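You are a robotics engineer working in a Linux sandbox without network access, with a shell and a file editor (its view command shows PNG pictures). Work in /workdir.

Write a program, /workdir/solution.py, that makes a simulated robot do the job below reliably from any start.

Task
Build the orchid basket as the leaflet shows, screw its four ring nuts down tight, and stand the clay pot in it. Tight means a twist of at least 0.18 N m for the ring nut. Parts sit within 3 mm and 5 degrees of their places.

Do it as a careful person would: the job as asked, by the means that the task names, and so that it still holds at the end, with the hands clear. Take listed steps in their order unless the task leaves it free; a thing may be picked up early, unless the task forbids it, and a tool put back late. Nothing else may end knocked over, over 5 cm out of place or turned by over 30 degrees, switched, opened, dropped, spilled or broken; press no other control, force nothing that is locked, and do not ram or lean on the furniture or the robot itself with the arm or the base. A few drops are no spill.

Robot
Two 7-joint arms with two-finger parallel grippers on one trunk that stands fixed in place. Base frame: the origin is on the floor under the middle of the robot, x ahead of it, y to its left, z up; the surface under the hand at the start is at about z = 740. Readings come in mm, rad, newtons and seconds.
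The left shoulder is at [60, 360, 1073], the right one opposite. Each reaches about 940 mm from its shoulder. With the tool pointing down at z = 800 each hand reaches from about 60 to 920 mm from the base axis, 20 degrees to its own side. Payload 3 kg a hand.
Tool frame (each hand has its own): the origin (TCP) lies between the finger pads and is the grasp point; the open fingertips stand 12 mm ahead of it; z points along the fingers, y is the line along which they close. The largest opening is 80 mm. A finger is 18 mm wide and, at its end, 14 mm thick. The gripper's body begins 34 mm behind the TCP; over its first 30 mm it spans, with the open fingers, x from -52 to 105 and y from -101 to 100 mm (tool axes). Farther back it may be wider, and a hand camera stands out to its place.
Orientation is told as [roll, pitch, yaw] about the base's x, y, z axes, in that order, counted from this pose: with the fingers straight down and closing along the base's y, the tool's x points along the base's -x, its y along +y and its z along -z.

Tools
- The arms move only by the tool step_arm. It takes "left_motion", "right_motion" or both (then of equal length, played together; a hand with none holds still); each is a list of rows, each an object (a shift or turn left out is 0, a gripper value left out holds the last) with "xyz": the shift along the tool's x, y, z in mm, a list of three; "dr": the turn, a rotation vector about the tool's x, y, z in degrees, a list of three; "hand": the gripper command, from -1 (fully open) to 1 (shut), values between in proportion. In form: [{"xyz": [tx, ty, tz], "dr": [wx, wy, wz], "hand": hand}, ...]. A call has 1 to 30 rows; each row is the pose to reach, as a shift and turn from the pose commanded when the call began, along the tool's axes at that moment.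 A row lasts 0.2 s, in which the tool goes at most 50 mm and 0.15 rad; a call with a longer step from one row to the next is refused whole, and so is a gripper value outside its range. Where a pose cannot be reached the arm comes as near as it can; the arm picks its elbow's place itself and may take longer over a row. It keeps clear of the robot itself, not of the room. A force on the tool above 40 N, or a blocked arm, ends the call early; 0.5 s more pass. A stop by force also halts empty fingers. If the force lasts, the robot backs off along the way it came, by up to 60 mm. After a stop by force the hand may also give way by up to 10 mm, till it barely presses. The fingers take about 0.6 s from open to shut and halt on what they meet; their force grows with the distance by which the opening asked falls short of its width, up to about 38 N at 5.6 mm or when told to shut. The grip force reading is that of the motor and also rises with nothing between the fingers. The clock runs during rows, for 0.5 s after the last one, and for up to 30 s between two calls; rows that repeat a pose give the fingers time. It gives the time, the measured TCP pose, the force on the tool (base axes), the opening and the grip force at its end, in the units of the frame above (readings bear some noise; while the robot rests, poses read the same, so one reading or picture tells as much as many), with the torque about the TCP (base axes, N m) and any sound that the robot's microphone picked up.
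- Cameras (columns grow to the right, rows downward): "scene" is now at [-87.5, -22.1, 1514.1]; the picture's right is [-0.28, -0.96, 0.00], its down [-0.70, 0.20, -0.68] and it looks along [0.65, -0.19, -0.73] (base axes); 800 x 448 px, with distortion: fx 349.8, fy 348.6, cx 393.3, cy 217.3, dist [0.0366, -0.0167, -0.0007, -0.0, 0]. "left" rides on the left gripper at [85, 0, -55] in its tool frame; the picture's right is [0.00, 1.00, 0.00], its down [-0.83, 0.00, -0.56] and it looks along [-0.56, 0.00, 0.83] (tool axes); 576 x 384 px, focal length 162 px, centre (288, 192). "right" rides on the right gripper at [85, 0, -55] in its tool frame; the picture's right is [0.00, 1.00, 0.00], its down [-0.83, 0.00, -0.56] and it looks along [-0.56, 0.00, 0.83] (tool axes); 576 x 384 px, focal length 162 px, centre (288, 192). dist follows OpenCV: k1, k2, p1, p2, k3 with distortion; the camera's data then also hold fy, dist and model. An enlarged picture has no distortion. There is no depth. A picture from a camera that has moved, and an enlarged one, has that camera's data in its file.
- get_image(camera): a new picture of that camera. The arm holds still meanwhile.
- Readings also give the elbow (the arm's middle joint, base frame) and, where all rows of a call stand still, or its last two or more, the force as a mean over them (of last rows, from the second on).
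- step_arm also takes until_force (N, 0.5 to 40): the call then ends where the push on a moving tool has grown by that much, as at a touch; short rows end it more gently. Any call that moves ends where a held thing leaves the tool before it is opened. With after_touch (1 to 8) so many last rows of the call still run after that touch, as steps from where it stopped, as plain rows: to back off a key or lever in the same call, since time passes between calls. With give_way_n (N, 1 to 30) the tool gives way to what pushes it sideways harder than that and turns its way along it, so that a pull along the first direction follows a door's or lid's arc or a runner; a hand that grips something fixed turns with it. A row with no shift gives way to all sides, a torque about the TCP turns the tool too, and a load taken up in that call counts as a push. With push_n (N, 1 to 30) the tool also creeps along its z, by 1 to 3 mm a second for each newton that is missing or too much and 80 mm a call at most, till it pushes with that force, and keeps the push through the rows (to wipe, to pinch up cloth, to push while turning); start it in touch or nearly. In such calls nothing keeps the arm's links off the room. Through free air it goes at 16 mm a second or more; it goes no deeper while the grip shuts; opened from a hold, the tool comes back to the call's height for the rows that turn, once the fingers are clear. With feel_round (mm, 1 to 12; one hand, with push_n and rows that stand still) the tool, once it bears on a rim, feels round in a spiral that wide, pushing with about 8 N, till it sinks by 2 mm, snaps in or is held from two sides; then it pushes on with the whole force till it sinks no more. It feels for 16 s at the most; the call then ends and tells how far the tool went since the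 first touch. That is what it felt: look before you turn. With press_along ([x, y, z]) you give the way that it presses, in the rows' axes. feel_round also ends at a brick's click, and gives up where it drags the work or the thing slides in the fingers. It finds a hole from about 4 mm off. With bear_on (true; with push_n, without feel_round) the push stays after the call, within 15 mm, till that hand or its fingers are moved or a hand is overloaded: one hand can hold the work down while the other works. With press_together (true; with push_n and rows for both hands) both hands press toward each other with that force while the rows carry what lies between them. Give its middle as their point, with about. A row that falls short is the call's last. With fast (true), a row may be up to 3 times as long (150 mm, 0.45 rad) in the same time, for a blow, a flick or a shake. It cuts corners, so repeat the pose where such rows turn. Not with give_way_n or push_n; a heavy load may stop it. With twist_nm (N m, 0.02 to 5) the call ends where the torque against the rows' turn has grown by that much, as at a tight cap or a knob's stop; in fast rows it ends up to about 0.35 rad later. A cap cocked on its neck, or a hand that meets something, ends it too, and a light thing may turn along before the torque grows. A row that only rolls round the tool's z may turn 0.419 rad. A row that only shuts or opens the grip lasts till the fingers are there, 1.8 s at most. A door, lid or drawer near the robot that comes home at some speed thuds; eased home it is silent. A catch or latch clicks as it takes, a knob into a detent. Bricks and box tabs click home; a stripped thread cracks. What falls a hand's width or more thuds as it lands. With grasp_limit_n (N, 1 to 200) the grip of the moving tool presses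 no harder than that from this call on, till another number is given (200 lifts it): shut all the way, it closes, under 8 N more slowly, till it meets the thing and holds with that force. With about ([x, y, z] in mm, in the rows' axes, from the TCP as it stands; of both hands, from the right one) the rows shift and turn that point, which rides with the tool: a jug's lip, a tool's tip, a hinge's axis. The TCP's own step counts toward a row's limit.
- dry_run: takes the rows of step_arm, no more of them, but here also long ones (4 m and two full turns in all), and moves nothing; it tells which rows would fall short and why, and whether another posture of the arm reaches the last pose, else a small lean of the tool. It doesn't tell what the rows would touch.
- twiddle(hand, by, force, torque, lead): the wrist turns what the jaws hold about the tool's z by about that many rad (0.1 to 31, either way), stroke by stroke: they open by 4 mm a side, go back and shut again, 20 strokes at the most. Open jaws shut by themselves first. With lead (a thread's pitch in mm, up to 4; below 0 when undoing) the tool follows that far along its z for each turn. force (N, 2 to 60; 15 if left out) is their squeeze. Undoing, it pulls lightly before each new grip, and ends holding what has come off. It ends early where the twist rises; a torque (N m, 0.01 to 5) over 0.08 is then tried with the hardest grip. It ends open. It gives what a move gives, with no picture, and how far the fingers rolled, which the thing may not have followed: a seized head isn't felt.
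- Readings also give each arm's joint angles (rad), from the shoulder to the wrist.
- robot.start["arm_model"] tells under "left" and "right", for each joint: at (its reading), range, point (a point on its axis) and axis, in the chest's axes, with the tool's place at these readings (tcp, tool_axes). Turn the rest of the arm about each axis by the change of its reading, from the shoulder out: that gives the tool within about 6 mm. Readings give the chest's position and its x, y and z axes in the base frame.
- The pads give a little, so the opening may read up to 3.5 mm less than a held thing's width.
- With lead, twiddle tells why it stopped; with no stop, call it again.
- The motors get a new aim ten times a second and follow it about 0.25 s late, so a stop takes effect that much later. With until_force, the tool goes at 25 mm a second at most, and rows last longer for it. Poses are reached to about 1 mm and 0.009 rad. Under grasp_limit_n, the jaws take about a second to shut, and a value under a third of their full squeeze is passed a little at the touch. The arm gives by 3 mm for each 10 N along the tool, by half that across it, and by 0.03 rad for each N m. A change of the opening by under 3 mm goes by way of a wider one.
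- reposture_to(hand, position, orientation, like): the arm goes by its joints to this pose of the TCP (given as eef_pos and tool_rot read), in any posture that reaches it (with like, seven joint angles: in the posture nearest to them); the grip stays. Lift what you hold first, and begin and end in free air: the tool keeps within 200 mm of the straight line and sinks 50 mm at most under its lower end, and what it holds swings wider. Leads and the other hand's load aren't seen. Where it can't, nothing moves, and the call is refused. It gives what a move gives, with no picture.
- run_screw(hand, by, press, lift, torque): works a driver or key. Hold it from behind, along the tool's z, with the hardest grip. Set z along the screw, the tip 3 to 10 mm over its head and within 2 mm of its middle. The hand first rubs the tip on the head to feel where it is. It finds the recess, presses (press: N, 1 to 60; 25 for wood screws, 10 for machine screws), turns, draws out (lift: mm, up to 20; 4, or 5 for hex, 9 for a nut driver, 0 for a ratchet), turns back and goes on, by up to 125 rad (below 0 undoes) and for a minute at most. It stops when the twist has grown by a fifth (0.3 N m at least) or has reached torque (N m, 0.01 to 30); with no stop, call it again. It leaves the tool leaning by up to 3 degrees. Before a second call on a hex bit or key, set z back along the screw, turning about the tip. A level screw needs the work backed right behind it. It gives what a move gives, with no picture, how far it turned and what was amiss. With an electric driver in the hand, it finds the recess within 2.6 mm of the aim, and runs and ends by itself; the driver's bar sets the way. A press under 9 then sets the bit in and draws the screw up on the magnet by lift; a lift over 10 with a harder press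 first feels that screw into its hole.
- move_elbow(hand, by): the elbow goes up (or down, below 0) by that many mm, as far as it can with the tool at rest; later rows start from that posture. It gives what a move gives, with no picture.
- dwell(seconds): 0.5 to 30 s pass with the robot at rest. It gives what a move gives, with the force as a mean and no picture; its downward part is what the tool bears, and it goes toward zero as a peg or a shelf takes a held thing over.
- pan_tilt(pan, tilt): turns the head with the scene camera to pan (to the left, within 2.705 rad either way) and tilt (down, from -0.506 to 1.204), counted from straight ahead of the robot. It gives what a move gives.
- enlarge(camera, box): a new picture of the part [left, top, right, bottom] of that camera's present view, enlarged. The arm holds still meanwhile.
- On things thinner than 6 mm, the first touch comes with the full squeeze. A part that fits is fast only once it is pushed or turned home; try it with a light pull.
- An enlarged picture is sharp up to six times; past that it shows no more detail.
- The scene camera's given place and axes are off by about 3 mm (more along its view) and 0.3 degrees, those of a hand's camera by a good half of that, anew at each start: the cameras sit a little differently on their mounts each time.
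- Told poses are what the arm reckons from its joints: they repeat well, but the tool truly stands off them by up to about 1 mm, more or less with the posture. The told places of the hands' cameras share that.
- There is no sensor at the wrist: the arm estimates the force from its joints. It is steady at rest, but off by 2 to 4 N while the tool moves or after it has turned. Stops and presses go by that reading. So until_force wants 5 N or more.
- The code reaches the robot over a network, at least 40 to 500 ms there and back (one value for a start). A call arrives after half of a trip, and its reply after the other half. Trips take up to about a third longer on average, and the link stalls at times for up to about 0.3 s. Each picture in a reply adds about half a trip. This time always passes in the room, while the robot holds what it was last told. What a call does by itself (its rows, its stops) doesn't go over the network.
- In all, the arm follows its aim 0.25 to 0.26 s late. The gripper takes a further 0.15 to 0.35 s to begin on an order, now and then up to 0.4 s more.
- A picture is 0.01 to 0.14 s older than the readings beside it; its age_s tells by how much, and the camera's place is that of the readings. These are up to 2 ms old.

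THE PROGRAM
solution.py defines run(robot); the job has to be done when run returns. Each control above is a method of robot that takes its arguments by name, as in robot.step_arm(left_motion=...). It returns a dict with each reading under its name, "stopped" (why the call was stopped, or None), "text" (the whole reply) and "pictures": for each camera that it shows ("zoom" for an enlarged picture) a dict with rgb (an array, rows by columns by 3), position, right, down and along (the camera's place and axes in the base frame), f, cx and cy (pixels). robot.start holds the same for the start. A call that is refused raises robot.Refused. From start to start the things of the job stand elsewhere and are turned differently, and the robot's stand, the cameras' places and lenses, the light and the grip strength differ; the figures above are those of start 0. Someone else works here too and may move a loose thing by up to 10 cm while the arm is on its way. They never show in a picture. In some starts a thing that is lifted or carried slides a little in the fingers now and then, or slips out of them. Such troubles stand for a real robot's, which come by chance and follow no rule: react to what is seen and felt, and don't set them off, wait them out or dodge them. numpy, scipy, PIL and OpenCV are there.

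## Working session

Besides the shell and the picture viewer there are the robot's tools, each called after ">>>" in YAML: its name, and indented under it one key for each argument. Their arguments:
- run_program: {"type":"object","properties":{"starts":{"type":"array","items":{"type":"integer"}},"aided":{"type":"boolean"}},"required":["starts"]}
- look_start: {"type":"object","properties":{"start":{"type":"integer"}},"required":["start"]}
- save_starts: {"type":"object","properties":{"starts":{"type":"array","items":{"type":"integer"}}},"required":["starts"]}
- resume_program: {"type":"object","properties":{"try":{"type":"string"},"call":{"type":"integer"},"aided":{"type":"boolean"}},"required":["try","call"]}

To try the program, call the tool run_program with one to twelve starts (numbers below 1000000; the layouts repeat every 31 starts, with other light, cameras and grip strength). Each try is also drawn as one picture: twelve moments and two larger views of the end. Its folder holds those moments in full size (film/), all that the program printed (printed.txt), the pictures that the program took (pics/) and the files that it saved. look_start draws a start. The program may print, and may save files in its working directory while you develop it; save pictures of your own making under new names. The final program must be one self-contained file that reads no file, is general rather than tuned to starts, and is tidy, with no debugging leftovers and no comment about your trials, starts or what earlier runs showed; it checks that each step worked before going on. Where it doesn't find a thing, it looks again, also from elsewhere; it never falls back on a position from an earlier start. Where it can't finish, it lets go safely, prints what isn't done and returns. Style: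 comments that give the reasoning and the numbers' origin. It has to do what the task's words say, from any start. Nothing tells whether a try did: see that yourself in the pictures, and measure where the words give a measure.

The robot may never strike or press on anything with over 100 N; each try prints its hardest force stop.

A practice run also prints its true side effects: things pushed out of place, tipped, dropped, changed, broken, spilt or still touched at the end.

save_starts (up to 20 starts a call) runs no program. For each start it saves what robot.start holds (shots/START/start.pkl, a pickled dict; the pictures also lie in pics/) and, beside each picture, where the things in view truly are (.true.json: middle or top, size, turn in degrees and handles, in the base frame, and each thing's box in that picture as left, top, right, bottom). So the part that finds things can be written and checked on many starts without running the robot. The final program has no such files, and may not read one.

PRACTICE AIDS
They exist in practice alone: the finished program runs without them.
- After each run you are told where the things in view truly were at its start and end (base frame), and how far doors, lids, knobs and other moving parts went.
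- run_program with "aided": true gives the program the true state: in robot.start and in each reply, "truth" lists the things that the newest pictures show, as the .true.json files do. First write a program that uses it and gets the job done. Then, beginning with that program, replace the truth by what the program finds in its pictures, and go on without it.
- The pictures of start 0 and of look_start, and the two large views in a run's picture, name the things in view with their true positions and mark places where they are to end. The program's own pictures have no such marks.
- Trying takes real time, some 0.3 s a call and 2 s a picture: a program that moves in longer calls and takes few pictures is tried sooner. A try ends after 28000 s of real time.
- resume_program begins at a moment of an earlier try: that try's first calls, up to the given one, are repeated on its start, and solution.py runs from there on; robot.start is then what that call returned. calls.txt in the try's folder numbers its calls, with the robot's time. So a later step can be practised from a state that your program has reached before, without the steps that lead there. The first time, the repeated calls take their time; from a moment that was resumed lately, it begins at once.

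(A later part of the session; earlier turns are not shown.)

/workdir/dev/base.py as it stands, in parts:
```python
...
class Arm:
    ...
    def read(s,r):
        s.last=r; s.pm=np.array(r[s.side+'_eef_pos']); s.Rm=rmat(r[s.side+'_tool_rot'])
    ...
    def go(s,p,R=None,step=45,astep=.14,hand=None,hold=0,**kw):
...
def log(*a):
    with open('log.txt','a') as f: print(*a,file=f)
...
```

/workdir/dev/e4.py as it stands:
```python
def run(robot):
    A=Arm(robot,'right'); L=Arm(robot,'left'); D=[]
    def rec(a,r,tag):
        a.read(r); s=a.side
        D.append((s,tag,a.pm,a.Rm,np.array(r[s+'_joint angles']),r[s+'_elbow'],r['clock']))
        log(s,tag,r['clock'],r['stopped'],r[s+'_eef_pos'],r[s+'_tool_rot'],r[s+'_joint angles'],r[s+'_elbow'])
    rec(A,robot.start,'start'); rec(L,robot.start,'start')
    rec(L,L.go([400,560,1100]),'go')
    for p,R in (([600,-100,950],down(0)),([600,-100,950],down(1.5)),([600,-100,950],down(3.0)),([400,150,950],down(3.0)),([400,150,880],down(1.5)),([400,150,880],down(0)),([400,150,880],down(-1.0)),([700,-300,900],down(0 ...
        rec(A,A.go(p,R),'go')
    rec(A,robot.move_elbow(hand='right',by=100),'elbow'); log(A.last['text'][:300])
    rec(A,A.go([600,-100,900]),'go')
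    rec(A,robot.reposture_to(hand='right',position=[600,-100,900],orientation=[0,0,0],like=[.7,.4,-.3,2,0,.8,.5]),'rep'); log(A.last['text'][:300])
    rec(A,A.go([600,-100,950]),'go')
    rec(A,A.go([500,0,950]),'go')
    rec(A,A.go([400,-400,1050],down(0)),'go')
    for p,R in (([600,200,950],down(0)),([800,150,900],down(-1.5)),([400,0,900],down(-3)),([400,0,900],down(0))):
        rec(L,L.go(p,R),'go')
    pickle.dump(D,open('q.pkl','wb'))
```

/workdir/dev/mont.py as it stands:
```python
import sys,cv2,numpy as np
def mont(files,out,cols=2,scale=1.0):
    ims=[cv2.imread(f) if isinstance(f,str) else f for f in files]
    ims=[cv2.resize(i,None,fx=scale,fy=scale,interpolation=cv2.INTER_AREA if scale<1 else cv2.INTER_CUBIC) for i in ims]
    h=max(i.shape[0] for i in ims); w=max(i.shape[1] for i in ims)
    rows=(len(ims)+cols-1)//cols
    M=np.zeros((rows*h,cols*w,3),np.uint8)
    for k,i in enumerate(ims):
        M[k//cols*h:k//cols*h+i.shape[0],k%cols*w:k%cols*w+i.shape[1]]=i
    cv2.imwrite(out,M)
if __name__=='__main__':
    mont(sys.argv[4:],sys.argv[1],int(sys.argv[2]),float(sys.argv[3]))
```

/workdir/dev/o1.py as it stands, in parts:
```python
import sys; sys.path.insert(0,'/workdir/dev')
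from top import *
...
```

>>> run_program:
  starts: [80,81,82,83,84,87,88,89,90,91,92]
  aided: true

```text
start 80: the program ran to its end; ended at 5 s after 6 calls; force stops 0; side effects: none; picture: runs/017_start80/film.png
truly, at the start (base frame, mm): basket floor middle [710.0, -72.0, 792.0], turned -97.0 degrees; dark slat middle [391.0, 38.0, 748.0], turned 48.0 degrees; dark slat middle [526.0, 79.0, 748.0], turned -62.0 degrees; pale slat middle [505.0, -145.0, 748.0], turned 50.0 degrees; pale slat middle [543.0, -313.0, 748.0], turned 112.0 degrees; dark slat middle [677.0, 148.0, 748.0], turned -91.0 degrees; dark slat middle [728.0, 146.0, 748.0], turned -88.0 degrees; pale slat middle [611.0, -314.0, 748.0], turned -92.0 degrees; pale slat middle [714.0, -261.0, 748.0], turned -87.0 degrees; dark slat middle [769.0, 122.0, 748.0], turned -92.0 degrees; dark slat middle [883.0, 184.0, 748.0], turned 48.0 degrees; clay pot middle [835.0, -412.0, 785.0], turned -117.0 degrees; ring nut middle [666.0, -216.0, 761.0], turned 103.0 degrees; ring nut middle [830.0, 48.0, 761.0], turned 150.0 degrees; ring nut middle [567.0, -440.0, 761.0], turned -29.0 degrees; ring nut middle [771.0, -196.0, 761.0], turned 126.0 degrees
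truly, at the end (base frame, mm): basket floor middle [710.0, -72.0, 792.0], turned -97.0 degrees; dark slat middle [391.0, 38.0, 748.0], turned 48.0 degrees; dark slat middle [526.0, 79.0, 748.0], turned -62.0 degrees; pale slat middle [505.0, -145.0, 748.0], turned 50.0 degrees; pale slat middle [543.0, -313.0, 748.0], turned 112.0 degrees; dark slat middle [677.0, 148.0, 748.0], turned -91.0 degrees; dark slat middle [728.0, 146.0, 748.0], turned -88.0 degrees; pale slat middle [611.0, -314.0, 748.0], turned -92.0 degrees; pale slat middle [714.0, -261.0, 748.0], turned -87.0 degrees; dark slat middle [769.0, 122.0, 748.0], turned -92.0 degrees; dark slat middle [883.0, 184.0, 748.0], turned 48.0 degrees; clay pot middle [835.0, -412.0, 785.0], turned -117.0 degrees; ring nut middle [666.0, -216.0, 761.0], turned 103.0 degrees; ring nut middle [830.0, 48.0, 761.0], turned 150.0 degrees; ring nut middle [567.0, -440.0, 761.0], turned -29.0 degrees; ring nut middle [771.0, -196.0, 761.0], turned 126.0 degrees

start 81: the program ran to its end; ended at 4 s after 6 calls; force stops 0; side effects: none; picture: runs/017_start81/film.png
truly, at the start (base frame, mm): basket floor middle [629.0, -146.0, 792.0], turned 6.0 degrees; dark slat middle [473.0, 162.0, 748.0], turned -57.0 degrees; dark slat middle [617.0, 120.0, 748.0], turned -96.0 degrees; pale slat middle [566.0, -450.0, 748.0], turned 163.0 degrees; pale slat middle [496.0, -321.0, 748.0], turned 48.0 degrees; dark slat middle [681.0, 88.0, 748.0], turned -91.0 degrees; dark slat middle [739.0, 105.0, 748.0], turned -89.0 degrees; pale slat middle [770.0, -95.0, 748.0], turned 106.0 degrees; pale slat middle [690.0, -372.0, 748.0], turned -84.0 degrees; dark slat middle [780.0, 144.0, 748.0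], turned -91.0 degrees; dark slat middle [828.0, 109.0, 748.0], turned -97.0 degrees; clay pot middle [870.0, -410.0, 785.0], turned -139.0 degrees; ring nut middle [574.0, -30.0, 761.0], turned -24.0 degrees; ring nut middle [780.0, -275.0, 761.0], turned -3.0 degrees; ring nut middle [455.0, -111.0, 761.0], turned 148.0 degrees; ring nut middle [835.0, -6.0, 761.0], turned -62.0 degrees
truly, at the end (base frame, mm): basket floor middle [629.0, -146.0, 792.0], turned 6.0 degrees; dark slat middle [473.0, 162.0, 748.0], turned -57.0 degrees; dark slat middle [617.0, 120.0, 748.0], turned -96.0 degrees; pale slat middle [566.0, -450.0, 748.0], turned 163.0 degrees; pale slat middle [496.0, -321.0, 748.0], turned 48.0 degrees; dark slat middle [681.0, 88.0, 748.0], turned -91.0 degrees; dark slat middle [739.0, 105.0, 748.0], turned -89.0 degrees; pale slat middle [770.0, -95.0, 748.0], turned 106.0 degrees; pale slat middle [690.0, -372.0, 748.0], turned -84.0 degrees; dark slat middle [780.0, 144.0, 748.0], turned -91.0 degrees; dark slat middle [828.0, 109.0, 748.0], turned -97.0 degrees; clay pot middle [870.0, -410.0, 785.0], turned -139.0 degrees; ring nut middle [574.0, -30.0, 761.0], turned -24.0 degrees; ring nut middle [780.0, -275.0, 761.0], turned -3.0 degrees; ring nut middle [455.0, -111.0, 761.0], turned 148.0 degrees; ring nut middle [835.0, -6.0, 761.0], turned -62.0 degrees

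start 82: the program ran to its end; ended at 5 s after 6 calls; force stops 0; side effects: none; picture: runs/017_start82/film.png
truly, at the start (base frame, mm): basket floor middle [704.0, -76.0, 792.0], turned -96.0 degrees; dark slat middle [482.0, -25.0, 748.0], turned 138.0 degrees; dark slat middle [474.0, 103.0, 748.0], turned 14.0 degrees; pale slat middle [537.0, -237.0, 748.0], turned 93.0 degrees; pale slat middle [635.0, -320.0, 748.0], turned -94.0 degrees; dark slat middle [674.0, 210.0, 748.0], turned -81.0 degrees; dark slat middle [758.0, 132.0, 748.0], turned -66.0 degrees; pale slat middle [675.0, -335.0, 748.0], turned -90.0 degrees; pale slat middle [733.0, -282.0, 748.0], turned 104.0 degrees; dark slat middle [608.0, 167.0, 748.0], turned -87.0 degrees; dark slat middle [839.0, 145.0, 748.0], turned -84.0 degrees; clay pot middle [849.0, -417.0, 785.0], turned -26.0 degrees; ring nut middle [581.0, -330.0, 761.0], turned 93.0 degrees; ring nut middle [826.0, -11.0, 761.0], turned -5.0 degrees; ring nut middle [591.0, -198.0, 761.0], turned 136.0 degrees; ring nut middle [793.0, -313.0, 761.0], turned -109.0 degrees
truly, at the end (base frame, mm): basket floor middle [704.0, -76.0, 792.0], turned -96.0 degrees; dark slat middle [482.0, -25.0, 748.0], turned 138.0 degrees; dark slat middle [474.0, 103.0, 748.0], turned 14.0 degrees; pale slat middle [537.0, -237.0, 748.0], turned 93.0 degrees; pale slat middle [635.0, -320.0, 748.0], turned -94.0 degrees; dark slat middle [674.0, 210.0, 748.0], turned -81.0 degrees; dark slat middle [758.0, 132.0, 748.0], turned -66.0 degrees; pale slat middle [675.0, -335.0, 748.0], turned -90.0 degrees; pale slat middle [733.0, -282.0, 748.0], turned 104.0 degrees; dark slat middle [608.0, 167.0, 748.0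], turned -87.0 degrees; dark slat middle [839.0, 145.0, 748.0], turned -84.0 degrees; clay pot middle [849.0, -417.0, 785.0], turned -26.0 degrees; ring nut middle [581.0, -330.0, 761.0], turned 93.0 degrees; ring nut middle [826.0, -11.0, 761.0], turned -5.0 degrees; ring nut middle [591.0, -198.0, 761.0], turned 136.0 degrees; ring nut middle [793.0, -313.0, 761.0], turned -109.0 degrees

start 83: the program ran to its end; ended at 5 s after 6 calls; force stops 0; side effects: none; picture: runs/017_start83/film.png
truly, at the start (base frame, mm): basket floor middle [649.0, -126.0, 792.0], turned -92.0 degrees; dark slat middle [422.0, 160.0, 748.0], turned -128.0 degrees; dark slat middle [558.0, 152.0, 748.0], turned 115.0 degrees; pale slat middle [454.0, -410.0, 748.0], turned -165.0 degrees; pale slat middle [442.0, -115.0, 748.0], turned 86.0 degrees; dark slat middle [633.0, 113.0, 748.0], turned -87.0 degrees; dark slat middle [685.0, 143.0, 748.0], turned -90.0 degrees; pale slat middle [645.0, -349.0, 748.0], turned -77.0 degrees; pale slat middle [769.0, -121.0, 748.0], turned 83.0 degrees; dark slat middle [726.0, 123.0, 748.0], turned -95.0 degrees; dark slat middle [792.0, 129.0, 748.0], turned -94.0 degrees; clay pot middle [765.0, -335.0, 785.0], turned 90.0 degrees; ring nut middle [522.0, -252.0, 761.0], turned 53.0 degrees; ring nut middle [428.0, -272.0, 761.0], turned 61.0 degrees; ring nut middle [535.0, 13.0, 761.0], turned -175.0 degrees; ring nut middle [563.0, -307.0, 761.0], turned -137.0 degrees
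truly, at the end (base frame, mm): basket floor middle [649.0, -126.0, 792.0], turned -92.0 degrees; dark slat middle [422.0, 160.0, 748.0], turned -128.0 degrees; dark slat middle [558.0, 152.0, 748.0], turned 115.0 degrees; pale slat middle [454.0, -410.0, 748.0], turned -165.0 degrees; pale slat middle [442.0, -115.0, 748.0], turned 86.0 degrees; dark slat middle [633.0, 113.0, 748.0], turned -87.0 degrees; dark slat middle [685.0, 143.0, 748.0], turned -90.0 degrees; pale slat middle [645.0, -349.0, 748.0], turned -77.0 degrees; pale slat middle [769.0, -121.0, 748.0], turned 83.0 degrees; dark slat middle [726.0, 123.0, 748.0], turned -95.0 degrees; dark slat middle [792.0, 129.0, 748.0], turned -94.0 degrees; clay pot middle [765.0, -335.0, 785.0], turned 90.0 degrees; ring nut middle [522.0, -252.0, 761.0], turned 53.0 degrees; ring nut middle [428.0, -272.0, 761.0], turned 61.0 degrees; ring nut middle [535.0, 13.0, 761.0], turned -175.0 degrees; ring nut middle [563.0, -307.0, 761.0], turned -137.0 degrees

start 84: the program ran to its end; ended at 3 s after 6 calls; force stops 0; side effects: none; picture: runs/017_start84/film.png
truly, at the start (base frame, mm): basket floor middle [741.0, -101.0, 792.0], turned -103.0 degrees; dark slat middle [470.0, -37.0, 748.0], turned -168.0 degrees; dark slat middle [532.0, 89.0, 748.0], turned 123.0 degrees; pale slat middle [465.0, -327.0, 748.0], turned -146.0 degrees; pale slat middle [621.0, -308.0, 748.0], turned -95.0 degrees; dark slat middle [661.0, 108.0, 748.0], turned -86.0 degrees; dark slat middle [714.0, 155.0, 748.0], turned -88.0 degrees; pale slat middle [760.0, -295.0, 748.0], turned -89.0 degrees; pale slat middle [704.0, -359.0, 748.0], turned -105.0 degrees; dark slat middle [768.0,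 99.0, 748.0], turned -85.0 degrees; dark slat middle [812.0, 105.0, 748.0], turned -90.0 degrees; clay pot middle [867.0, -423.0, 785.0], turned 158.0 degrees; ring nut middle [456.0, -180.0, 761.0], turned -78.0 degrees; ring nut middle [503.0, -231.0, 761.0], turned 102.0 degrees; ring nut middle [557.0, -433.0, 761.0], turned 98.0 degrees; ring nut middle [616.0, -139.0, 761.0], turned -72.0 degrees
truly, at the end (base frame, mm): basket floor middle [741.0, -101.0, 792.0], turned -103.0 degrees; dark slat middle [470.0, -37.0, 748.0], turned -168.0 degrees; dark slat middle [532.0, 89.0, 748.0], turned 123.0 degrees; pale slat middle [465.0, -327.0, 748.0], turned -146.0 degrees; pale slat middle [621.0, -308.0, 748.0], turned -95.0 degrees; dark slat middle [661.0, 108.0, 748.0], turned -86.0 degrees; dark slat middle [714.0, 155.0, 748.0], turned -88.0 degrees; pale slat middle [760.0, -295.0, 748.0], turned -89.0 degrees; pale slat middle [704.0, -359.0, 748.0], turned -105.0 degrees; dark slat middle [768.0, 99.0, 748.0], turned -85.0 degrees; dark slat middle [812.0, 105.0, 748.0], turned -90.0 degrees; clay pot middle [867.0, -423.0, 785.0], turned 158.0 degrees; ring nut middle [456.0, -180.0, 761.0], turned -78.0 degrees; ring nut middle [503.0, -231.0, 761.0], turned 102.0 degrees; ring nut middle [557.0, -433.0, 761.0], turned 98.0 degrees; ring nut middle [616.0, -139.0, 761.0], turned -72.0 degrees

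start 87: the program ran to its end; ended at 6 s after 6 calls; force stops 0; side effects: none; picture: runs/017_start87/film.png
truly, at the start (base frame, mm): basket floor middle [692.0, -140.0, 792.0], turned 91.0 degrees; dark slat middle [552.0, 260.0, 748.0], turned 32.0 degrees; dark slat middle [596.0, 111.0, 748.0], turned -83.0 degrees; pale slat middle [406.0, -281.0, 748.0], turned 112.0 degrees; pale slat middle [576.0, -287.0, 748.0], turned -98.0 degrees; dark slat middle [684.0, 156.0, 748.0], turned 110.0 degrees; dark slat middle [471.0, -11.0, 748.0], turned 71.0 degrees; pale slat middle [677.0, -375.0, 748.0], turned -87.0 degrees; pale slat middle [730.0, -325.0, 748.0], turned -96.0 degrees; dark slat middle [764.0, 75.0, 748.0], turned -97.0 degrees; dark slat middle [869.0, 213.0, 748.0], turned 163.0 degrees; clay pot middle [815.0, -335.0, 785.0], turned 90.0 degrees; ring nut middle [807.0, -162.0, 761.0], turned 77.0 degrees; ring nut middle [815.0, -61.0, 761.0], turned 78.0 degrees; ring nut middle [606.0, -24.0, 761.0], turned 10.0 degrees; ring nut middle [510.0, -248.0, 761.0], turned 64.0 degrees
truly, at the end (base frame, mm): basket floor middle [692.0, -140.0, 792.0], turned 91.0 degrees; dark slat middle [552.0, 260.0, 748.0], turned 32.0 degrees; dark slat middle [596.0, 111.0, 748.0], turned -83.0 degrees; pale slat middle [406.0, -281.0, 748.0], turned 112.0 degrees; pale slat middle [576.0, -287.0, 748.0], turned -98.0 degrees; dark slat middle [684.0, 156.0, 748.0], turned 110.0 degrees; dark slat middle [471.0, -11.0, 748.0], turned 71.0 degrees; pale slat middle [677.0, -375.0, 748.0], turned -87.0 degrees; pale slat middle [730.0, -325.0, 748.0], turned -96.0 degrees; dark slat middle [764.0, 75.0, 748.0], turned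 -97.0 degrees; dark slat middle [869.0, 213.0, 748.0], turned 163.0 degrees; clay pot middle [815.0, -335.0, 785.0], turned 90.0 degrees; ring nut middle [807.0, -162.0, 761.0], turned 77.0 degrees; ring nut middle [815.0, -61.0, 761.0], turned 78.0 degrees; ring nut middle [606.0, -24.0, 761.0], turned 10.0 degrees; ring nut middle [510.0, -248.0, 761.0], turned 64.0 degrees

start 88: the program ran to its end; ended at 4 s after 6 calls; force stops 0; side effects: none; picture: runs/017_start88/film.png
truly, at the start (base frame, mm): basket floor middle [623.0, -164.0, 792.0], turned -100.0 degrees; dark slat middle [525.0, 65.0, 748.0], turned -90.0 degrees; dark slat middle [713.0, 38.0, 748.0], turned 89.0 degrees; pale slat middle [407.0, -411.0, 748.0], turned -143.0 degrees; pale slat middle [549.0, -361.0, 748.0], turned -60.0 degrees; dark slat middle [427.0, -247.0, 748.0], turned -80.0 degrees; dark slat middle [619.0, 78.0, 748.0], turned -105.0 degrees; pale slat middle [626.0, -380.0, 748.0], turned -89.0 degrees; pale slat middle [689.0, -406.0, 748.0], turned -96.0 degrees; dark slat middle [768.0, 99.0, 748.0], turned -103.0 degrees; dark slat middle [560.0, 24.0, 748.0], turned -88.0 degrees; clay pot middle [836.0, -442.0, 785.0], turned -73.0 degrees; ring nut middle [394.0, -66.0, 761.0], turned 72.0 degrees; ring nut middle [464.0, 65.0, 761.0], turned -30.0 degrees; ring nut middle [483.0, -17.0, 761.0], turned 123.0 degrees; ring nut middle [772.0, -39.0, 761.0], turned -115.0 degrees
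truly, at the end (base frame, mm): basket floor middle [623.0, -164.0, 792.0], turned -100.0 degrees; dark slat middle [525.0, 65.0, 748.0], turned -90.0 degrees; dark slat middle [713.0, 38.0, 748.0], turned 89.0 degrees; pale slat middle [407.0, -411.0, 748.0], turned -143.0 degrees; pale slat middle [549.0, -361.0, 748.0], turned -60.0 degrees; dark slat middle [427.0, -247.0, 748.0], turned -80.0 degrees; dark slat middle [619.0, 78.0, 748.0], turned -105.0 degrees; pale slat middle [626.0, -380.0, 748.0], turned -89.0 degrees; pale slat middle [689.0, -406.0, 748.0], turned -96.0 degrees; dark slat middle [768.0, 99.0, 748.0], turned -103.0 degrees; dark slat middle [560.0, 24.0, 748.0], turned -88.0 degrees; clay pot middle [836.0, -442.0, 785.0], turned -73.0 degrees; ring nut middle [394.0, -66.0, 761.0], turned 72.0 degrees; ring nut middle [464.0, 65.0, 761.0], turned -30.0 degrees; ring nut middle [483.0, -17.0, 761.0], turned 123.0 degrees; ring nut middle [772.0, -39.0, 761.0], turned -115.0 degrees

start 89: the program ran to its end; ended at 5 s after 6 calls; force stops 0; side effects: none; picture: runs/017_start89/film.png
truly, at the start (base frame, mm): basket floor middle [702.0, -129.0, 792.0], turned -173.0 degrees; dark slat middle [588.0, 75.0, 748.0], turned -89.0 degrees; dark slat middle [639.0, 107.0, 748.0], turned -98.0 degrees; pale slat middle [524.0, -422.0, 748.0], turned -50.0 degrees; pale slat middle [627.0, -366.0, 748.0], turned -98.0 degrees; dark slat middle [716.0, 78.0, 748.0], turned -70.0 degrees; dark slat middle [462.0, -6.0, 748.0], turned -133.0 degrees; pale slat middle [683.0, -339.0, 748.0], turned -93.0 degrees; pale slat middle [725.0, -335.0, 748.0], turned -90.0 degrees; dark slat middle [787.0, 93.0, 748.0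], turned -87.0 degrees; dark slat middle [835.0, 140.0, 748.0], turned -92.0 degrees; clay pot middle [806.0, -359.0, 785.0], turned 83.0 degrees; ring nut middle [562.0, -182.0, 761.0], turned 142.0 degrees; ring nut middle [547.0, -300.0, 761.0], turned 40.0 degrees; ring nut middle [630.0, 231.0, 761.0], turned 80.0 degrees; ring nut middle [503.0, -146.0, 761.0], turned 114.0 degrees
truly, at the end (base frame, mm): basket floor middle [702.0, -129.0, 792.0], turned -173.0 degrees; dark slat middle [588.0, 75.0, 748.0], turned -89.0 degrees; dark slat middle [639.0, 107.0, 748.0], turned -98.0 degrees; pale slat middle [524.0, -422.0, 748.0], turned -50.0 degrees; pale slat middle [627.0, -366.0, 748.0], turned -98.0 degrees; dark slat middle [716.0, 78.0, 748.0], turned -70.0 degrees; dark slat middle [462.0, -6.0, 748.0], turned -133.0 degrees; pale slat middle [683.0, -339.0, 748.0], turned -93.0 degrees; pale slat middle [725.0, -335.0, 748.0], turned -90.0 degrees; dark slat middle [787.0, 93.0, 748.0], turned -87.0 degrees; dark slat middle [835.0, 140.0, 748.0], turned -92.0 degrees; clay pot middle [806.0, -359.0, 785.0], turned 83.0 degrees; ring nut middle [562.0, -182.0, 761.0], turned 142.0 degrees; ring nut middle [547.0, -300.0, 761.0], turned 40.0 degrees; ring nut middle [630.0, 231.0, 761.0], turned 80.0 degrees; ring nut middle [503.0, -146.0, 761.0], turned 114.0 degrees

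start 90: the program ran to its end; ended at 4 s after 6 calls; force stops 0; side effects: none; picture: runs/017_start90/film.png
truly, at the start (base frame, mm): basket floor middle [763.0, -159.0, 792.0], turned -88.0 degrees; dark slat middle [501.0, -85.0, 748.0], turned -167.0 degrees; dark slat middle [654.0, 21.0, 748.0], turned -74.0 degrees; pale slat middle [445.0, -293.0, 748.0], turned 3.0 degrees; pale slat middle [677.0, -442.0, 748.0], turned -98.0 degrees; dark slat middle [717.0, 129.0, 748.0], turned -87.0 degrees; dark slat middle [780.0, 26.0, 748.0], turned -92.0 degrees; pale slat middle [729.0, -352.0, 748.0], turned -86.0 degrees; pale slat middle [805.0, -349.0, 748.0], turned -81.0 degrees; dark slat middle [825.0, 65.0, 748.0], turned -90.0 degrees; dark slat middle [866.0, 11.0, 748.0], turned 91.0 degrees; clay pot middle [915.0, -447.0, 785.0], turned -127.0 degrees; ring nut middle [637.0, 171.0, 761.0], turned 3.0 degrees; ring nut middle [597.0, -424.0, 761.0], turned -142.0 degrees; ring nut middle [604.0, -161.0, 761.0], turned 0.0 degrees; ring nut middle [496.0, 15.0, 761.0], turned 80.0 degrees
truly, at the end (base frame, mm): basket floor middle [763.0, -159.0, 792.0], turned -88.0 degrees; dark slat middle [501.0, -85.0, 748.0], turned -167.0 degrees; dark slat middle [654.0, 21.0, 748.0], turned -74.0 degrees; pale slat middle [445.0, -293.0, 748.0], turned 3.0 degrees; pale slat middle [677.0, -442.0, 748.0], turned -98.0 degrees; dark slat middle [717.0, 129.0, 748.0], turned -87.0 degrees; dark slat middle [780.0, 26.0, 748.0], turned -92.0 degrees; pale slat middle [729.0, -352.0, 748.0], turned -86.0 degrees; pale slat middle [805.0, -349.0, 748.0], turned -81.0 degrees; dark slat middle [825.0, 65.0, 748.0], turned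 -90.0 degrees; dark slat middle [866.0, 11.0, 748.0], turned 91.0 degrees; clay pot middle [915.0, -447.0, 785.0], turned -127.0 degrees; ring nut middle [637.0, 171.0, 761.0], turned 3.0 degrees; ring nut middle [597.0, -424.0, 761.0], turned -142.0 degrees; ring nut middle [604.0, -161.0, 761.0], turned 0.0 degrees; ring nut middle [496.0, 15.0, 761.0], turned 80.0 degrees

start 91: the program ran to its end; ended at 6 s after 6 calls; force stops 0; side effects: none; picture: runs/017_start91/film.png
truly, at the start (base frame, mm): basket floor middle [715.0, -203.0, 792.0], turned -93.0 degrees; dark slat middle [461.0, 116.0, 748.0], turned 154.0 degrees; dark slat middle [620.0, -21.0, 748.0], turned -82.0 degrees; pale slat middle [428.0, -393.0, 748.0], turned 129.0 degrees; pale slat middle [538.0, -414.0, 748.0], turned -98.0 degrees; dark slat middle [451.0, -175.0, 748.0], turned 88.0 degrees; dark slat middle [683.0, -7.0, 748.0], turned 80.0 degrees; pale slat middle [624.0, -422.0, 748.0], turned -94.0 degrees; pale slat middle [713.0, -400.0, 748.0], turned -77.0 degrees; dark slat middle [749.0, 114.0, 748.0], turned -96.0 degrees; dark slat middle [822.0, 15.0, 748.0], turned -108.0 degrees; clay pot middle [809.0, -439.0, 785.0], turned 96.0 degrees; ring nut middle [404.0, 29.0, 761.0], turned -153.0 degrees; ring nut middle [499.0, -271.0, 761.0], turned 67.0 degrees; ring nut middle [751.0, -75.0, 761.0], turned -28.0 degrees; ring nut middle [500.0, -210.0, 761.0], turned 6.0 degrees
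truly, at the end (base frame, mm): basket floor middle [715.0, -203.0, 792.0], turned -93.0 degrees; dark slat middle [461.0, 116.0, 748.0], turned 154.0 degrees; dark slat middle [620.0, -21.0, 748.0], turned -82.0 degrees; pale slat middle [428.0, -393.0, 748.0], turned 129.0 degrees; pale slat middle [538.0, -414.0, 748.0], turned -98.0 degrees; dark slat middle [451.0, -175.0, 748.0], turned 88.0 degrees; dark slat middle [683.0, -7.0, 748.0], turned 80.0 degrees; pale slat middle [624.0, -422.0, 748.0], turned -94.0 degrees; pale slat middle [713.0, -400.0, 748.0], turned -77.0 degrees; dark slat middle [749.0, 114.0, 748.0], turned -96.0 degrees; dark slat middle [822.0, 15.0, 748.0], turned -108.0 degrees; clay pot middle [809.0, -439.0, 785.0], turned 96.0 degrees; ring nut middle [404.0, 29.0, 761.0], turned -153.0 degrees; ring nut middle [499.0, -271.0, 761.0], turned 67.0 degrees; ring nut middle [751.0, -75.0, 761.0], turned -28.0 degrees; ring nut middle [500.0, -210.0, 761.0], turned 6.0 degrees

start 92: the program ran to its end; ended at 5 s after 6 calls; force stops 0; side effects: none; picture: runs/017_start92/film.png
truly, at the start (base frame, mm): basket floor middle [635.0, -85.0, 792.0], turned -99.0 degrees; dark slat middle [463.0, 235.0, 748.0], turned -93.0 degrees; dark slat middle [564.0, 121.0, 748.0], turned -74.0 degrees; pale slat middle [518.0, -235.0, 748.0], turned 91.0 degrees; pale slat middle [531.0, -442.0, 748.0], turned -5.0 degrees; dark slat middle [631.0, 154.0, 748.0], turned -87.0 degrees; dark slat middle [676.0, 108.0, 748.0], turned -95.0 degrees; pale slat middle [578.0, -272.0, 748.0], turned -107.0 degrees; pale slat middle [665.0, -359.0, 748.0], turned -93.0 degrees; dark slat middle [719.0, 108.0, 748.0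], turned -92.0 degrees; dark slat middle [761.0, 27.0, 748.0], turned -95.0 degrees; clay pot middle [765.0, -335.0, 785.0], turned 90.0 degrees; ring nut middle [508.0, -31.0, 761.0], turned 0.0 degrees; ring nut middle [646.0, -211.0, 761.0], turned 122.0 degrees; ring nut middle [778.0, -208.0, 761.0], turned -125.0 degrees; ring nut middle [410.0, -84.0, 761.0], turned -4.0 degrees
truly, at the end (base frame, mm): basket floor middle [635.0, -85.0, 792.0], turned -99.0 degrees; dark slat middle [463.0, 235.0, 748.0], turned -93.0 degrees; dark slat middle [564.0, 121.0, 748.0], turned -74.0 degrees; pale slat middle [518.0, -235.0, 748.0], turned 91.0 degrees; pale slat middle [531.0, -442.0, 748.0], turned -5.0 degrees; dark slat middle [631.0, 154.0, 748.0], turned -87.0 degrees; dark slat middle [676.0, 108.0, 748.0], turned -95.0 degrees; pale slat middle [578.0, -272.0, 748.0], turned -107.0 degrees; pale slat middle [665.0, -359.0, 748.0], turned -93.0 degrees; dark slat middle [719.0, 108.0, 748.0], turned -92.0 degrees; dark slat middle [761.0, 27.0, 748.0], turned -95.0 degrees; clay pot middle [765.0, -335.0, 785.0], turned 90.0 degrees; ring nut middle [508.0, -31.0, 761.0], turned 0.0 degrees; ring nut middle [646.0, -211.0, 761.0], turned 122.0 degrees; ring nut middle [778.0, -208.0, 761.0], turned -125.0 degrees; ring nut middle [410.0, -84.0, 761.0], turned -4.0 degrees
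```

```bash
mkdir -p /workdir/dev/src; cd /workdir/dev/src; cat > 00_head.py <<'E'
"""Build the orchid basket: ten slats on four rods, four ring nuts, the clay pot.

The hand cameras survey the table, and every part is found by fitting the edges of
its known shape to a picture.  The basket floor is first carried to a place that
both arms reach.  Each part is then looked at again just before it is picked up,
and measured in the hand, in one picture with the rods, just before it is put on.

Lengths are in mm and angles in rad.  A pose is a 4 x 4 matrix.
"""
import itertools
import math

import cv2
import numpy as np
from scipy import ndimage
from scipy.spatial.transform import Rotation

# ---------------------------------------------------------------- the kit's sizes
TABLE = 740.0               # height of the work surface, from the task
SLAT = np.array([80.0, 9.0, 8.0])   # half sizes of a slat, and of a floor runner
PITCH = 66.0                # rods and slat holes lie this far from the middle
FLOOR_TOP = 24.0            # runner (16) and boards (8)
ROD_TOP = 105.0             # rod tips over the table
STACK_TOP = 96.0            # runner and five layers of 16: where the nuts seat
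NUT_HEIGHT, RING_AT = 42.0, 25.5    # a nut, and its ring's middle over its base
POT_HEIGHT, POT_RADIUS = 90.0, 50.0
# The leaflet's order, bottom to top.  Dark slats lie along the floor boards.
LAYERS = ('dark', 'pale', 'dark', 'pale', 'dark')
RODS = PITCH * np.array([[1, 1, 0], [1, -1, 0], [-1, -1, 0], [-1, 1, 0]])
UP = np.array([0.0, 0.0, 1.0])


class Trouble(Exception):
    """A step did not work; the caller looks again and has another go."""


# ---------------------------------------------------------------- poses
def pose(xyz=(0, 0, 0), turn=(0, 0, 0)):
    """The pose of a shift and a rotation vector."""
    matrix = np.eye(4)
    matrix[:3, :3] = Rotation.from_rotvec(turn).as_matrix()
    matrix[:3, 3] = xyz
    return matrix


def flat(x, y, z, yaw):
    """The pose of something that stands upright."""
    return pose((x, y, z), (0, 0, yaw))


def apply(matrix, points):
    return np.asarray(points, float) @ matrix[:3, :3].T + matrix[:3, 3]


def inverse(matrix):
    return np.linalg.inv(matrix)


def yaw_of(matrix):
    return math.atan2(matrix[1, 0], matrix[0, 0])


def turn_of(matrix):
    return Rotation.from_matrix(matrix[:3, :3]).as_rotvec()


def wrap(angle, period=2 * math.pi):
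    return (angle + period / 2) % period - period / 2


def gap(a, b):
    """The level distance between two poses."""
    return math.hypot(*(a[:2, 3] - b[:2, 3]))


E
cat > 10_fit.py <<'E'
# ---------------------------------------------------------------- shapes
def corners(middle, half):
    return np.array(list(itertools.product((-1, 1), repeat=3))) * half + middle


def circle(radius, middle, count=24):
    angle = np.linspace(0, 2 * math.pi, count + 1)
    return radius * np.stack([np.cos(angle), np.sin(angle), 0 * angle], 1) + middle


def lathe(profile, middle=(0, 0, 0), count=24):
    """Points of a round body, from its (radius, height) pairs."""
    return np.vstack([circle(r, z * UP + middle, count) for r, z in profile])


class Shape:
    """What a camera sees of a thing, in the thing's own frame.

    bodies: corner points of convex bodies, each with a flag that says whether
    it is yellower than what lies behind it; their outlines are edges.
    lines: creases and holes.  rings: (middle line, tube radius).
    boxes: (middle, half sizes) of what hides the edges behind it.
    """

    def __init__(self):
        self.bodies, self.lines, self.rings, self.boxes = [], [], [], []

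    def add_box(self, middle, half, warm=False):
        points = corners(middle, half)
        self.bodies.append((points, warm))
        self.lines.append(points[[1, 3, 7, 5, 1]])
        self.boxes.append((middle, half))
        return self

    def points(self):
        return np.vstack([body for body, _ in self.bodies] + self.lines
                         + [line for line, _ in self.rings])


def slat_shape(warm=True):
    """A slat about its middle; its holes are chamfered to 9 mm."""
    shape = Shape().add_box((0, 0, 0), SLAT, warm)
    shape.lines += [circle(4.5, (x, 0, SLAT[2])) for x in (-PITCH, PITCH)]
    return shape


def nut_shape():
    """A ring nut over the middle of its base, with the ring in its xz plane."""
    shape = Shape()
    shape.bodies.append((lathe([(10, 0), (10, 8.5), (7, 12)]), True))
    shape.rings.append((circle(13.5, (0, 0, 0))[:, [0, 2, 1]] + RING_AT * UP, 3.0))
    shape.boxes += [((0, 0, 5), (7.5, 7.5, 5)), ((0, 0, 39), (7, 3, 3)),
                    ((13, 0, RING_AT), (3, 3, 8)), ((-13, 0, RING_AT), (3, 3, 8))]
    return shape


def pot_shape():
    """The pot over the middle of its foot: a cone with a collar, 5 mm thick."""
    shape = Shape()
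    collar = [(POT_RADIUS - 2, 72), (POT_RADIUS, POT_HEIGHT)]
    shape.bodies += [(lathe([(33, 0), (45, 72)], count=48), True),
                     (lathe(collar, count=48), True)]
    shape.lines += [circle(r, POT_HEIGHT * UP, 48) for r in (POT_RADIUS, POT_RADIUS - 5)]
    shape.boxes += [((0, 0, 81), half) for half in ((44, 20, 8), (34, 34, 8), (20, 44, 8))]
    shape.boxes += [((0, 0, 36), (23, 23, 36))]
    return shape


def slat_place(layer, side):
    """Where a slat belongs, in the basket's frame (x along the runners)."""
    height = 16 * layer + 24
    if layer % 2:
        return flat(0, side * PITCH, height, 0)
    return flat(side * PITCH, 0, height, math.pi / 2)


def basket_shape(slats=(), wood=True):
    """The floor with the given (layer, side) slats; without wood, its rods only."""
    shape = Shape()
    for y in (-PITCH, PITCH):
        shape.add_box((0, y, SLAT[2]), SLAT)
    for x in (-39, -13, 13, 39):
        shape.add_box((x, 0, FLOOR_TOP - 4), (9, 75, 4))
    for layer, side in slats:
        shape.add_box(slat_place(layer, side)[:3, 3], SLAT[[0, 1, 2] if layer % 2 else [1, 0, 2]])
    if not wood:
        shape.bodies, shape.lines = [], []
    for rod in RODS:
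        shape.bodies.append((lathe([(3, 15), (3, ROD_TOP - 1), (2, ROD_TOP)], rod, 16), True))
    return shape


def hand_boxes(opening):
    """The fingers and the gripper's body in the tool frame, as (middle, half sizes)."""
    boxes = [((0, 0, -72.5), (21, 103, 39.5))]
    for side in (-1, 1):
        boxes += [((0, side * (opening / 2 + 7.25), 2), (9.5, 7.25, 10)),
                  ((0, side * (opening / 2 + 10.5), -14), (10.5, 10.5, 6)),
                  ((0, side * (opening / 2 + 13.5), -27), (11.5, 13.5, 7))]
    return boxes


# ---------------------------------------------------------------- pictures
class View:
    """A picture with its camera, and what is known to stand in its way."""

    def __init__(self, picture, screens=()):
        self.eye = np.array(picture['position'], float)
        self.axes = np.array([picture[name] for name in ('right', 'down', 'along')], float)
        self.focal = picture['f']
        self.centre = np.array([picture['cx'], picture['cy']]) - 0.5
        self.screens = list(screens)        # (pose, boxes)
        self.rgb = picture['rgb']
        # In logarithms, shade moves the brightness only and a colour cast is an offset.
        red, green, blue = cv2.split(np.log(
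            cv2.GaussianBlur(self.rgb.astype(np.float32), (0, 0), 0.7) + 12))
        self.tones = np.dstack([(red + green + blue) / 3, (red + green) / 2 - blue, red - green])
        self.size = np.array(self.rgb.shape[1::-1])

    def project(self, points):
        local = (points - self.eye) @ self.axes.T
        return self.centre + self.focal * local[..., :2] / np.maximum(local[..., 2:], 1)

    def point(self, pixel, height):
        """Where the sight line through a pixel crosses a height."""
        ray = np.append((np.asarray(pixel) - self.centre) / self.focal, 1) @ self.axes
        return self.eye + ray * (height - self.eye[2]) / ray[2]

    def shows(self, points, screens=()):
        """Which points lie in the picture with no known box in front of them."""
        pixels = self.project(points)
        seen = ((pixels > 3) & (pixels < self.size - 4)).all(-1)
        for frame, boxes in list(screens) + self.screens:
            back = inverse(frame)
            middle, half = (np.array(column, float) for column in zip(*boxes))
            start = apply(back, points)[:, None] - middle
            way = apply(back, self.eye) - middle - start + 1e-9
            reach = (half - 0.3) / np.abs(way)     # shrunk: a box's own edges stay seen
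            enter, leave = (-start / way - reach).max(2), (-start / way + reach).min(2)
            seen &= ~((enter < leave) & (leave > 0) & (enter < 1)).any(1)
        return seen


def sample(image, pixels, border=cv2.BORDER_REPLICATE):
    return cv2.remap(image, pixels.astype(np.float32), None, cv2.INTER_LINEAR, borderMode=border)


def edge_points(view, shape, frame):
    """Points on the shape's visible edges, their normals in the picture, their flags."""
    curves = [(apply(frame, line), False) for line in shape.lines]
    for body, warm in shape.bodies:
        body = apply(frame, body)
        hull = cv2.convexHull(view.project(body).astype(np.float32), returnPoints=False)[:, 0]
        curves.append((body[np.append(hull, hull[0])], warm))
    for line, radius in shape.rings:
        line = apply(frame, line)
        out = np.cross(np.gradient(line, axis=0), line - view.eye)
        out *= radius / np.linalg.norm(out, axis=1, keepdims=True)
        curves += [(line + out, True), ((line - out)[::-1], True)]
    lengths = [np.hypot(*np.diff(view.project(curve), axis=0).T) for curve, _ in curves]
    # Some 400 points are plenty; closer than 2 px they tell nothing new.
    spacing = np.clip(sum(min(length.sum(), 1000) for length in lengths) / 400, 2, 8)
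    points, normals, flags = [], [], []
    for (curve, warm), length in zip(curves, lengths):
        run = np.append(0, np.cumsum(length))
        at = np.linspace(0, run[-1], 2 * int(min(run[-1] / spacing, 300) + 4) + 1)[1::2]
        part = np.clip(np.searchsorted(run, at) - 1, 0, len(length) - 1)
        share = (at - run[part]) / (length[part] + 1e-9)
        points.append(curve[part] + share[:, None] * (curve[part + 1] - curve[part]))
        along = np.diff(view.project(curve), axis=0)[part] / (length[part, None] + 1e-9)
        normals.append(along[:, ::-1] * (1, -1))
        flags.append(np.full(len(at), warm))
    points, normals, flags = np.vstack(points), np.vstack(normals), np.concatenate(flags)
    seen = view.shows(points, [(frame, shape.boxes)])
    return points[seen], normals[seen], flags[seen]


class Edges:
    """The picture's edges near a shape's own, searched along the normals."""

    def __init__(self, view, shape, frame, span):
        points, normals, warm = edge_points(view, shape, frame)
        self.count = len(points)
        if self.count < 12:
            return
        # Pixels along the normal for each mm and rad about the shape's own axes.
        depth = (points - view.eye) @ view.axes[2]
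        slant = ((view.project(points) - view.centre) * normals).sum(1) / view.focal
        pull = np.column_stack([normals, -slant]) @ view.axes * (view.focal / depth)[:, None]
        pull = pull @ frame[:3, :3]
        self.rates = np.hstack([pull, np.cross(apply(inverse(frame), points), pull)])
        self.spread = np.linalg.norm(self.rates * span, axis=1)
        self.reach = int(min(self.spread.max() * 1.3, 90)) + 5
        self.steps = np.arange(-self.reach, self.reach + 0.25, 0.5)
        pixels = view.project(points)[:, None] + normals[:, None] * self.steps[:, None]
        along = normals[:, None, ::-1] * (1.2, -1.2)
        tones = sum(sample(view.tones, pixels + k * along) for k in (-1, 0, 1)) / 3
        change = np.zeros_like(tones)
        change[:, 2:-2] = tones[:, 4:] - tones[:, :-4]
        # Colour counts more than brightness, which shadows and highlights change too.
        size = np.linalg.norm(change * (1, 1.5, 2), axis=2)
        # Grain makes about 0.02 over these 2 px, a real edge 0.1 and more.
        strength = size ** 2 / (size ** 2 + 0.07 ** 2)
        yellower = np.clip(0.55 - change[..., 1] / 0.1, 0.25, 1)
        strength = np.where(warm[:, None], strength * yellower, strength)
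        strength *= size >= ndimage.maximum_filter1d(size, 5, axis=1)
        best = np.argsort(-strength, axis=1)[:, :min(12, 2 + self.reach // 2)]
        self.at, self.strength = self.steps[best], np.take_along_axis(strength, best, 1)

    def match(self, moves, width):
        """For each move and edge point: how well an edge agrees, and where it lies."""
        agree = self.strength[:, None] * np.exp(
            -0.5 * ((self.steps[:, None] - self.at[:, None]) / width) ** 2)
        rows = np.arange(self.count)
        cell = np.clip(np.rint((moves @ self.rates.T + self.reach) * 2).astype(int),
                       0, len(self.steps) - 1)
        return agree.max(2)[rows, cell], self.at[rows, agree.argmax(2)[rows, cell]]

    def settle(self, moves, span, widths):
        """Least squares toward the edges that agree, in ever narrower windows."""
        prior = np.diag(1 / np.maximum(span, 1e-6) ** 2)
        for width in widths:
            weight, at = self.match(moves, width)
            weighted = weight[:, :, None] * self.rates
            moves = np.linalg.solve(self.rates.T @ weighted + 4 * prior,
                                    (weighted * at[:, :, None]).sum(1)[..., None])[..., 0]
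        return moves


def fit(view, shape, frame, span):
    """The pose near frame at which the shape's edges meet the picture's, and the
    share of them that do.  span: how far to search along and about its own axes."""
    span = np.array(span, float)
    edges = Edges(view, shape, frame, span)
    if edges.count < 12:
        return frame, 0.0
    moves = np.random.default_rng(0).uniform(-1, 1, (2500, 6)) * span
    width = max(1.5, 0.12 * np.median(edges.spread))
    moves = moves[np.argsort(-edges.match(moves, width)[0].mean(1))[:30]]
    moves = edges.settle(moves, span, np.geomspace(1.3 * width, 1.3, 5))
    move = moves[edges.match(moves, 1.3)[0].mean(1).argmax()]
    frame = frame @ pose(move[:3], move[3:])
    # Outlines change as the shape moves, so they are drawn anew for the last step.
    edges = Edges(view, shape, frame, span / 20)
    if edges.count < 12:
        return frame, 0.0
    moves = edges.settle(np.zeros((1, 6)), span, (2, 1.5, 1, 1))
    return frame @ pose(moves[0, :3], moves[0, 3:]), float(edges.match(moves, 1.3)[0].mean())


def agreement(view, shape, frame):
    """The share of a shape's edges that the picture shows at this very pose."""
    edges = Edges(view, shape, frame, np.zeros(6))
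    return float(edges.match(np.zeros((1, 6)), 1.5)[0].mean()) if edges.count >= 12 else 0.0


E
cd /workdir; cat > dev/lib.py <<'E'
import glob,pickle,sys,time
sys.path.insert(0,'/workdir/dev')
from mont import mont
exec(''.join(open(f).read() for f in sorted(glob.glob('/workdir/dev/src/*.py'))))
np.set_printoptions(precision=2,suppress=True,linewidth=200)
def load(f): return pickle.load(open(f,'rb'))
def tool(d):
    T=np.eye(4); T[:3,:3]=d['R']; T[:3,3]=d['p']; return T
def tpose(t):
    z={'b':740,'c':t['centre'][2]-45,'r':t['centre'][2]-21}.get(t['name'][0],t['centre'][2])
    return flat(*t['centre'][:2],z,math.radians(t['yaw']))
def draw(im,view,shape,T,col=(0,255,0),k=1):
    P,N,W=edge_points(view,shape,T)
    for u,n,w in zip(view.project(P),N,W):
        u=(u+.5)*k-.5
        cv2.circle(im,(int(u[0]*16+.5),int(u[1]*16+.5)),8,(255,0,255) if w else col,-1,cv2.LINE_AA,4)
def canvas(view,k=1): return cv2.resize(view.rgb[...,::-1].copy(),None,fx=k,fy=k,interpolation=cv2.INTER_CUBIC)
def short(T): return np.r_[T[:3,3],np.degrees(Rotation.from_matrix(T[:3,:3]).as_euler('xyz'))]
def surveys():
    fs=glob.glob('/workdir/runs/01[367]_start*/survey.pkl')
    return {int(f.split('start')[1].split('/')[0])%31:f for f in fs}
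E
cat > dev/t1.py <<'E'
from lib import *
ims=[]
def near(d,n,p): return min((t for t in d['truth'] if t['name'].endswith(n)),key=lambda t:np.linalg.norm(np.array(t['centre'])-p))
PL=[(0,1),(0,-1),(1,1),(1,-1),(2,1),(2,-1),(3,1),(3,-1),(4,1),(4,-1)]
for f,n,sh,op,span in (('009_start30/nutheld','nut',nut_shape(),6,(5,3,5,0,.15,0)),('009_start30/nutpre','nut',nut_shape(),40,(6,6,3,0,0,.3)),('009_start30/pot1','pot',pot_shape(),40,(8,8,3,0,0,0)),('009_start30/pot2','pot',pot_shape(),5,(8,8,5,.1,.1,0)),('008_start30/held2','slat',slat_shape(False),18,(12,3,5,0,.08,.02)),('008_start30/held2','floor',basket_shape(PL[:2]),18,(8,8,4,0,0,.06))):
    d=load(f'/workdir/runs/{f}.pkl'); T=tool(d); v=View(d['pic'],[(T,hand_boxes(op))])
    t=near(d,n,d['p']); T0=tpose(t)
    if n=='floor': v.screens.append((tpose(near(d,'slat',d['p'])),slat_shape().boxes))
    t0=time.time(); F,q=fit(v,sh,T0,span); print(f,short(T0),short(F),round(q,2),round(time.time()-t0,3))
    im=canvas(v); draw(im,v,sh,F); ims.append(im)
mont(ims,'/workdir/v/m1.png',3,1)
E
cd dev; python3 t1.py
```

```text
009_start30/nutheld [508. -29. 870.   0.   0.   0.] [511.03 -27.71 867.82  -0.     0.77  -0.  ] 0.82 0.064
009_start30/nutpre [508. -31. 740.   0.   0.   0.] [515.77 -30.12 727.37  -0.    -0.    -0.03] 0.81 0.055
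009_start30/pot1 [ 765. -335.  740.    0.    0.   90.] [ 763.61 -333.2   738.86    0.      0.     90.  ] 0.75 0.068
009_start30/pot2 [ 760. -336.  807.    0.    0.   90.] [ 756.28 -333.94  806.34    3.27   -0.33   89.99] 0.7 0.084
008_start30/held2 [380.  70. 888.   0.   0.  89.] [378.61  72.06 886.44  -0.    -0.5   89.32] 0.77 0.205
008_start30/held2 [380.  68. 740.   0.   0. -90.] [378.94  70.51 738.66   0.     0.   -90.18] 0.79 0.156
```

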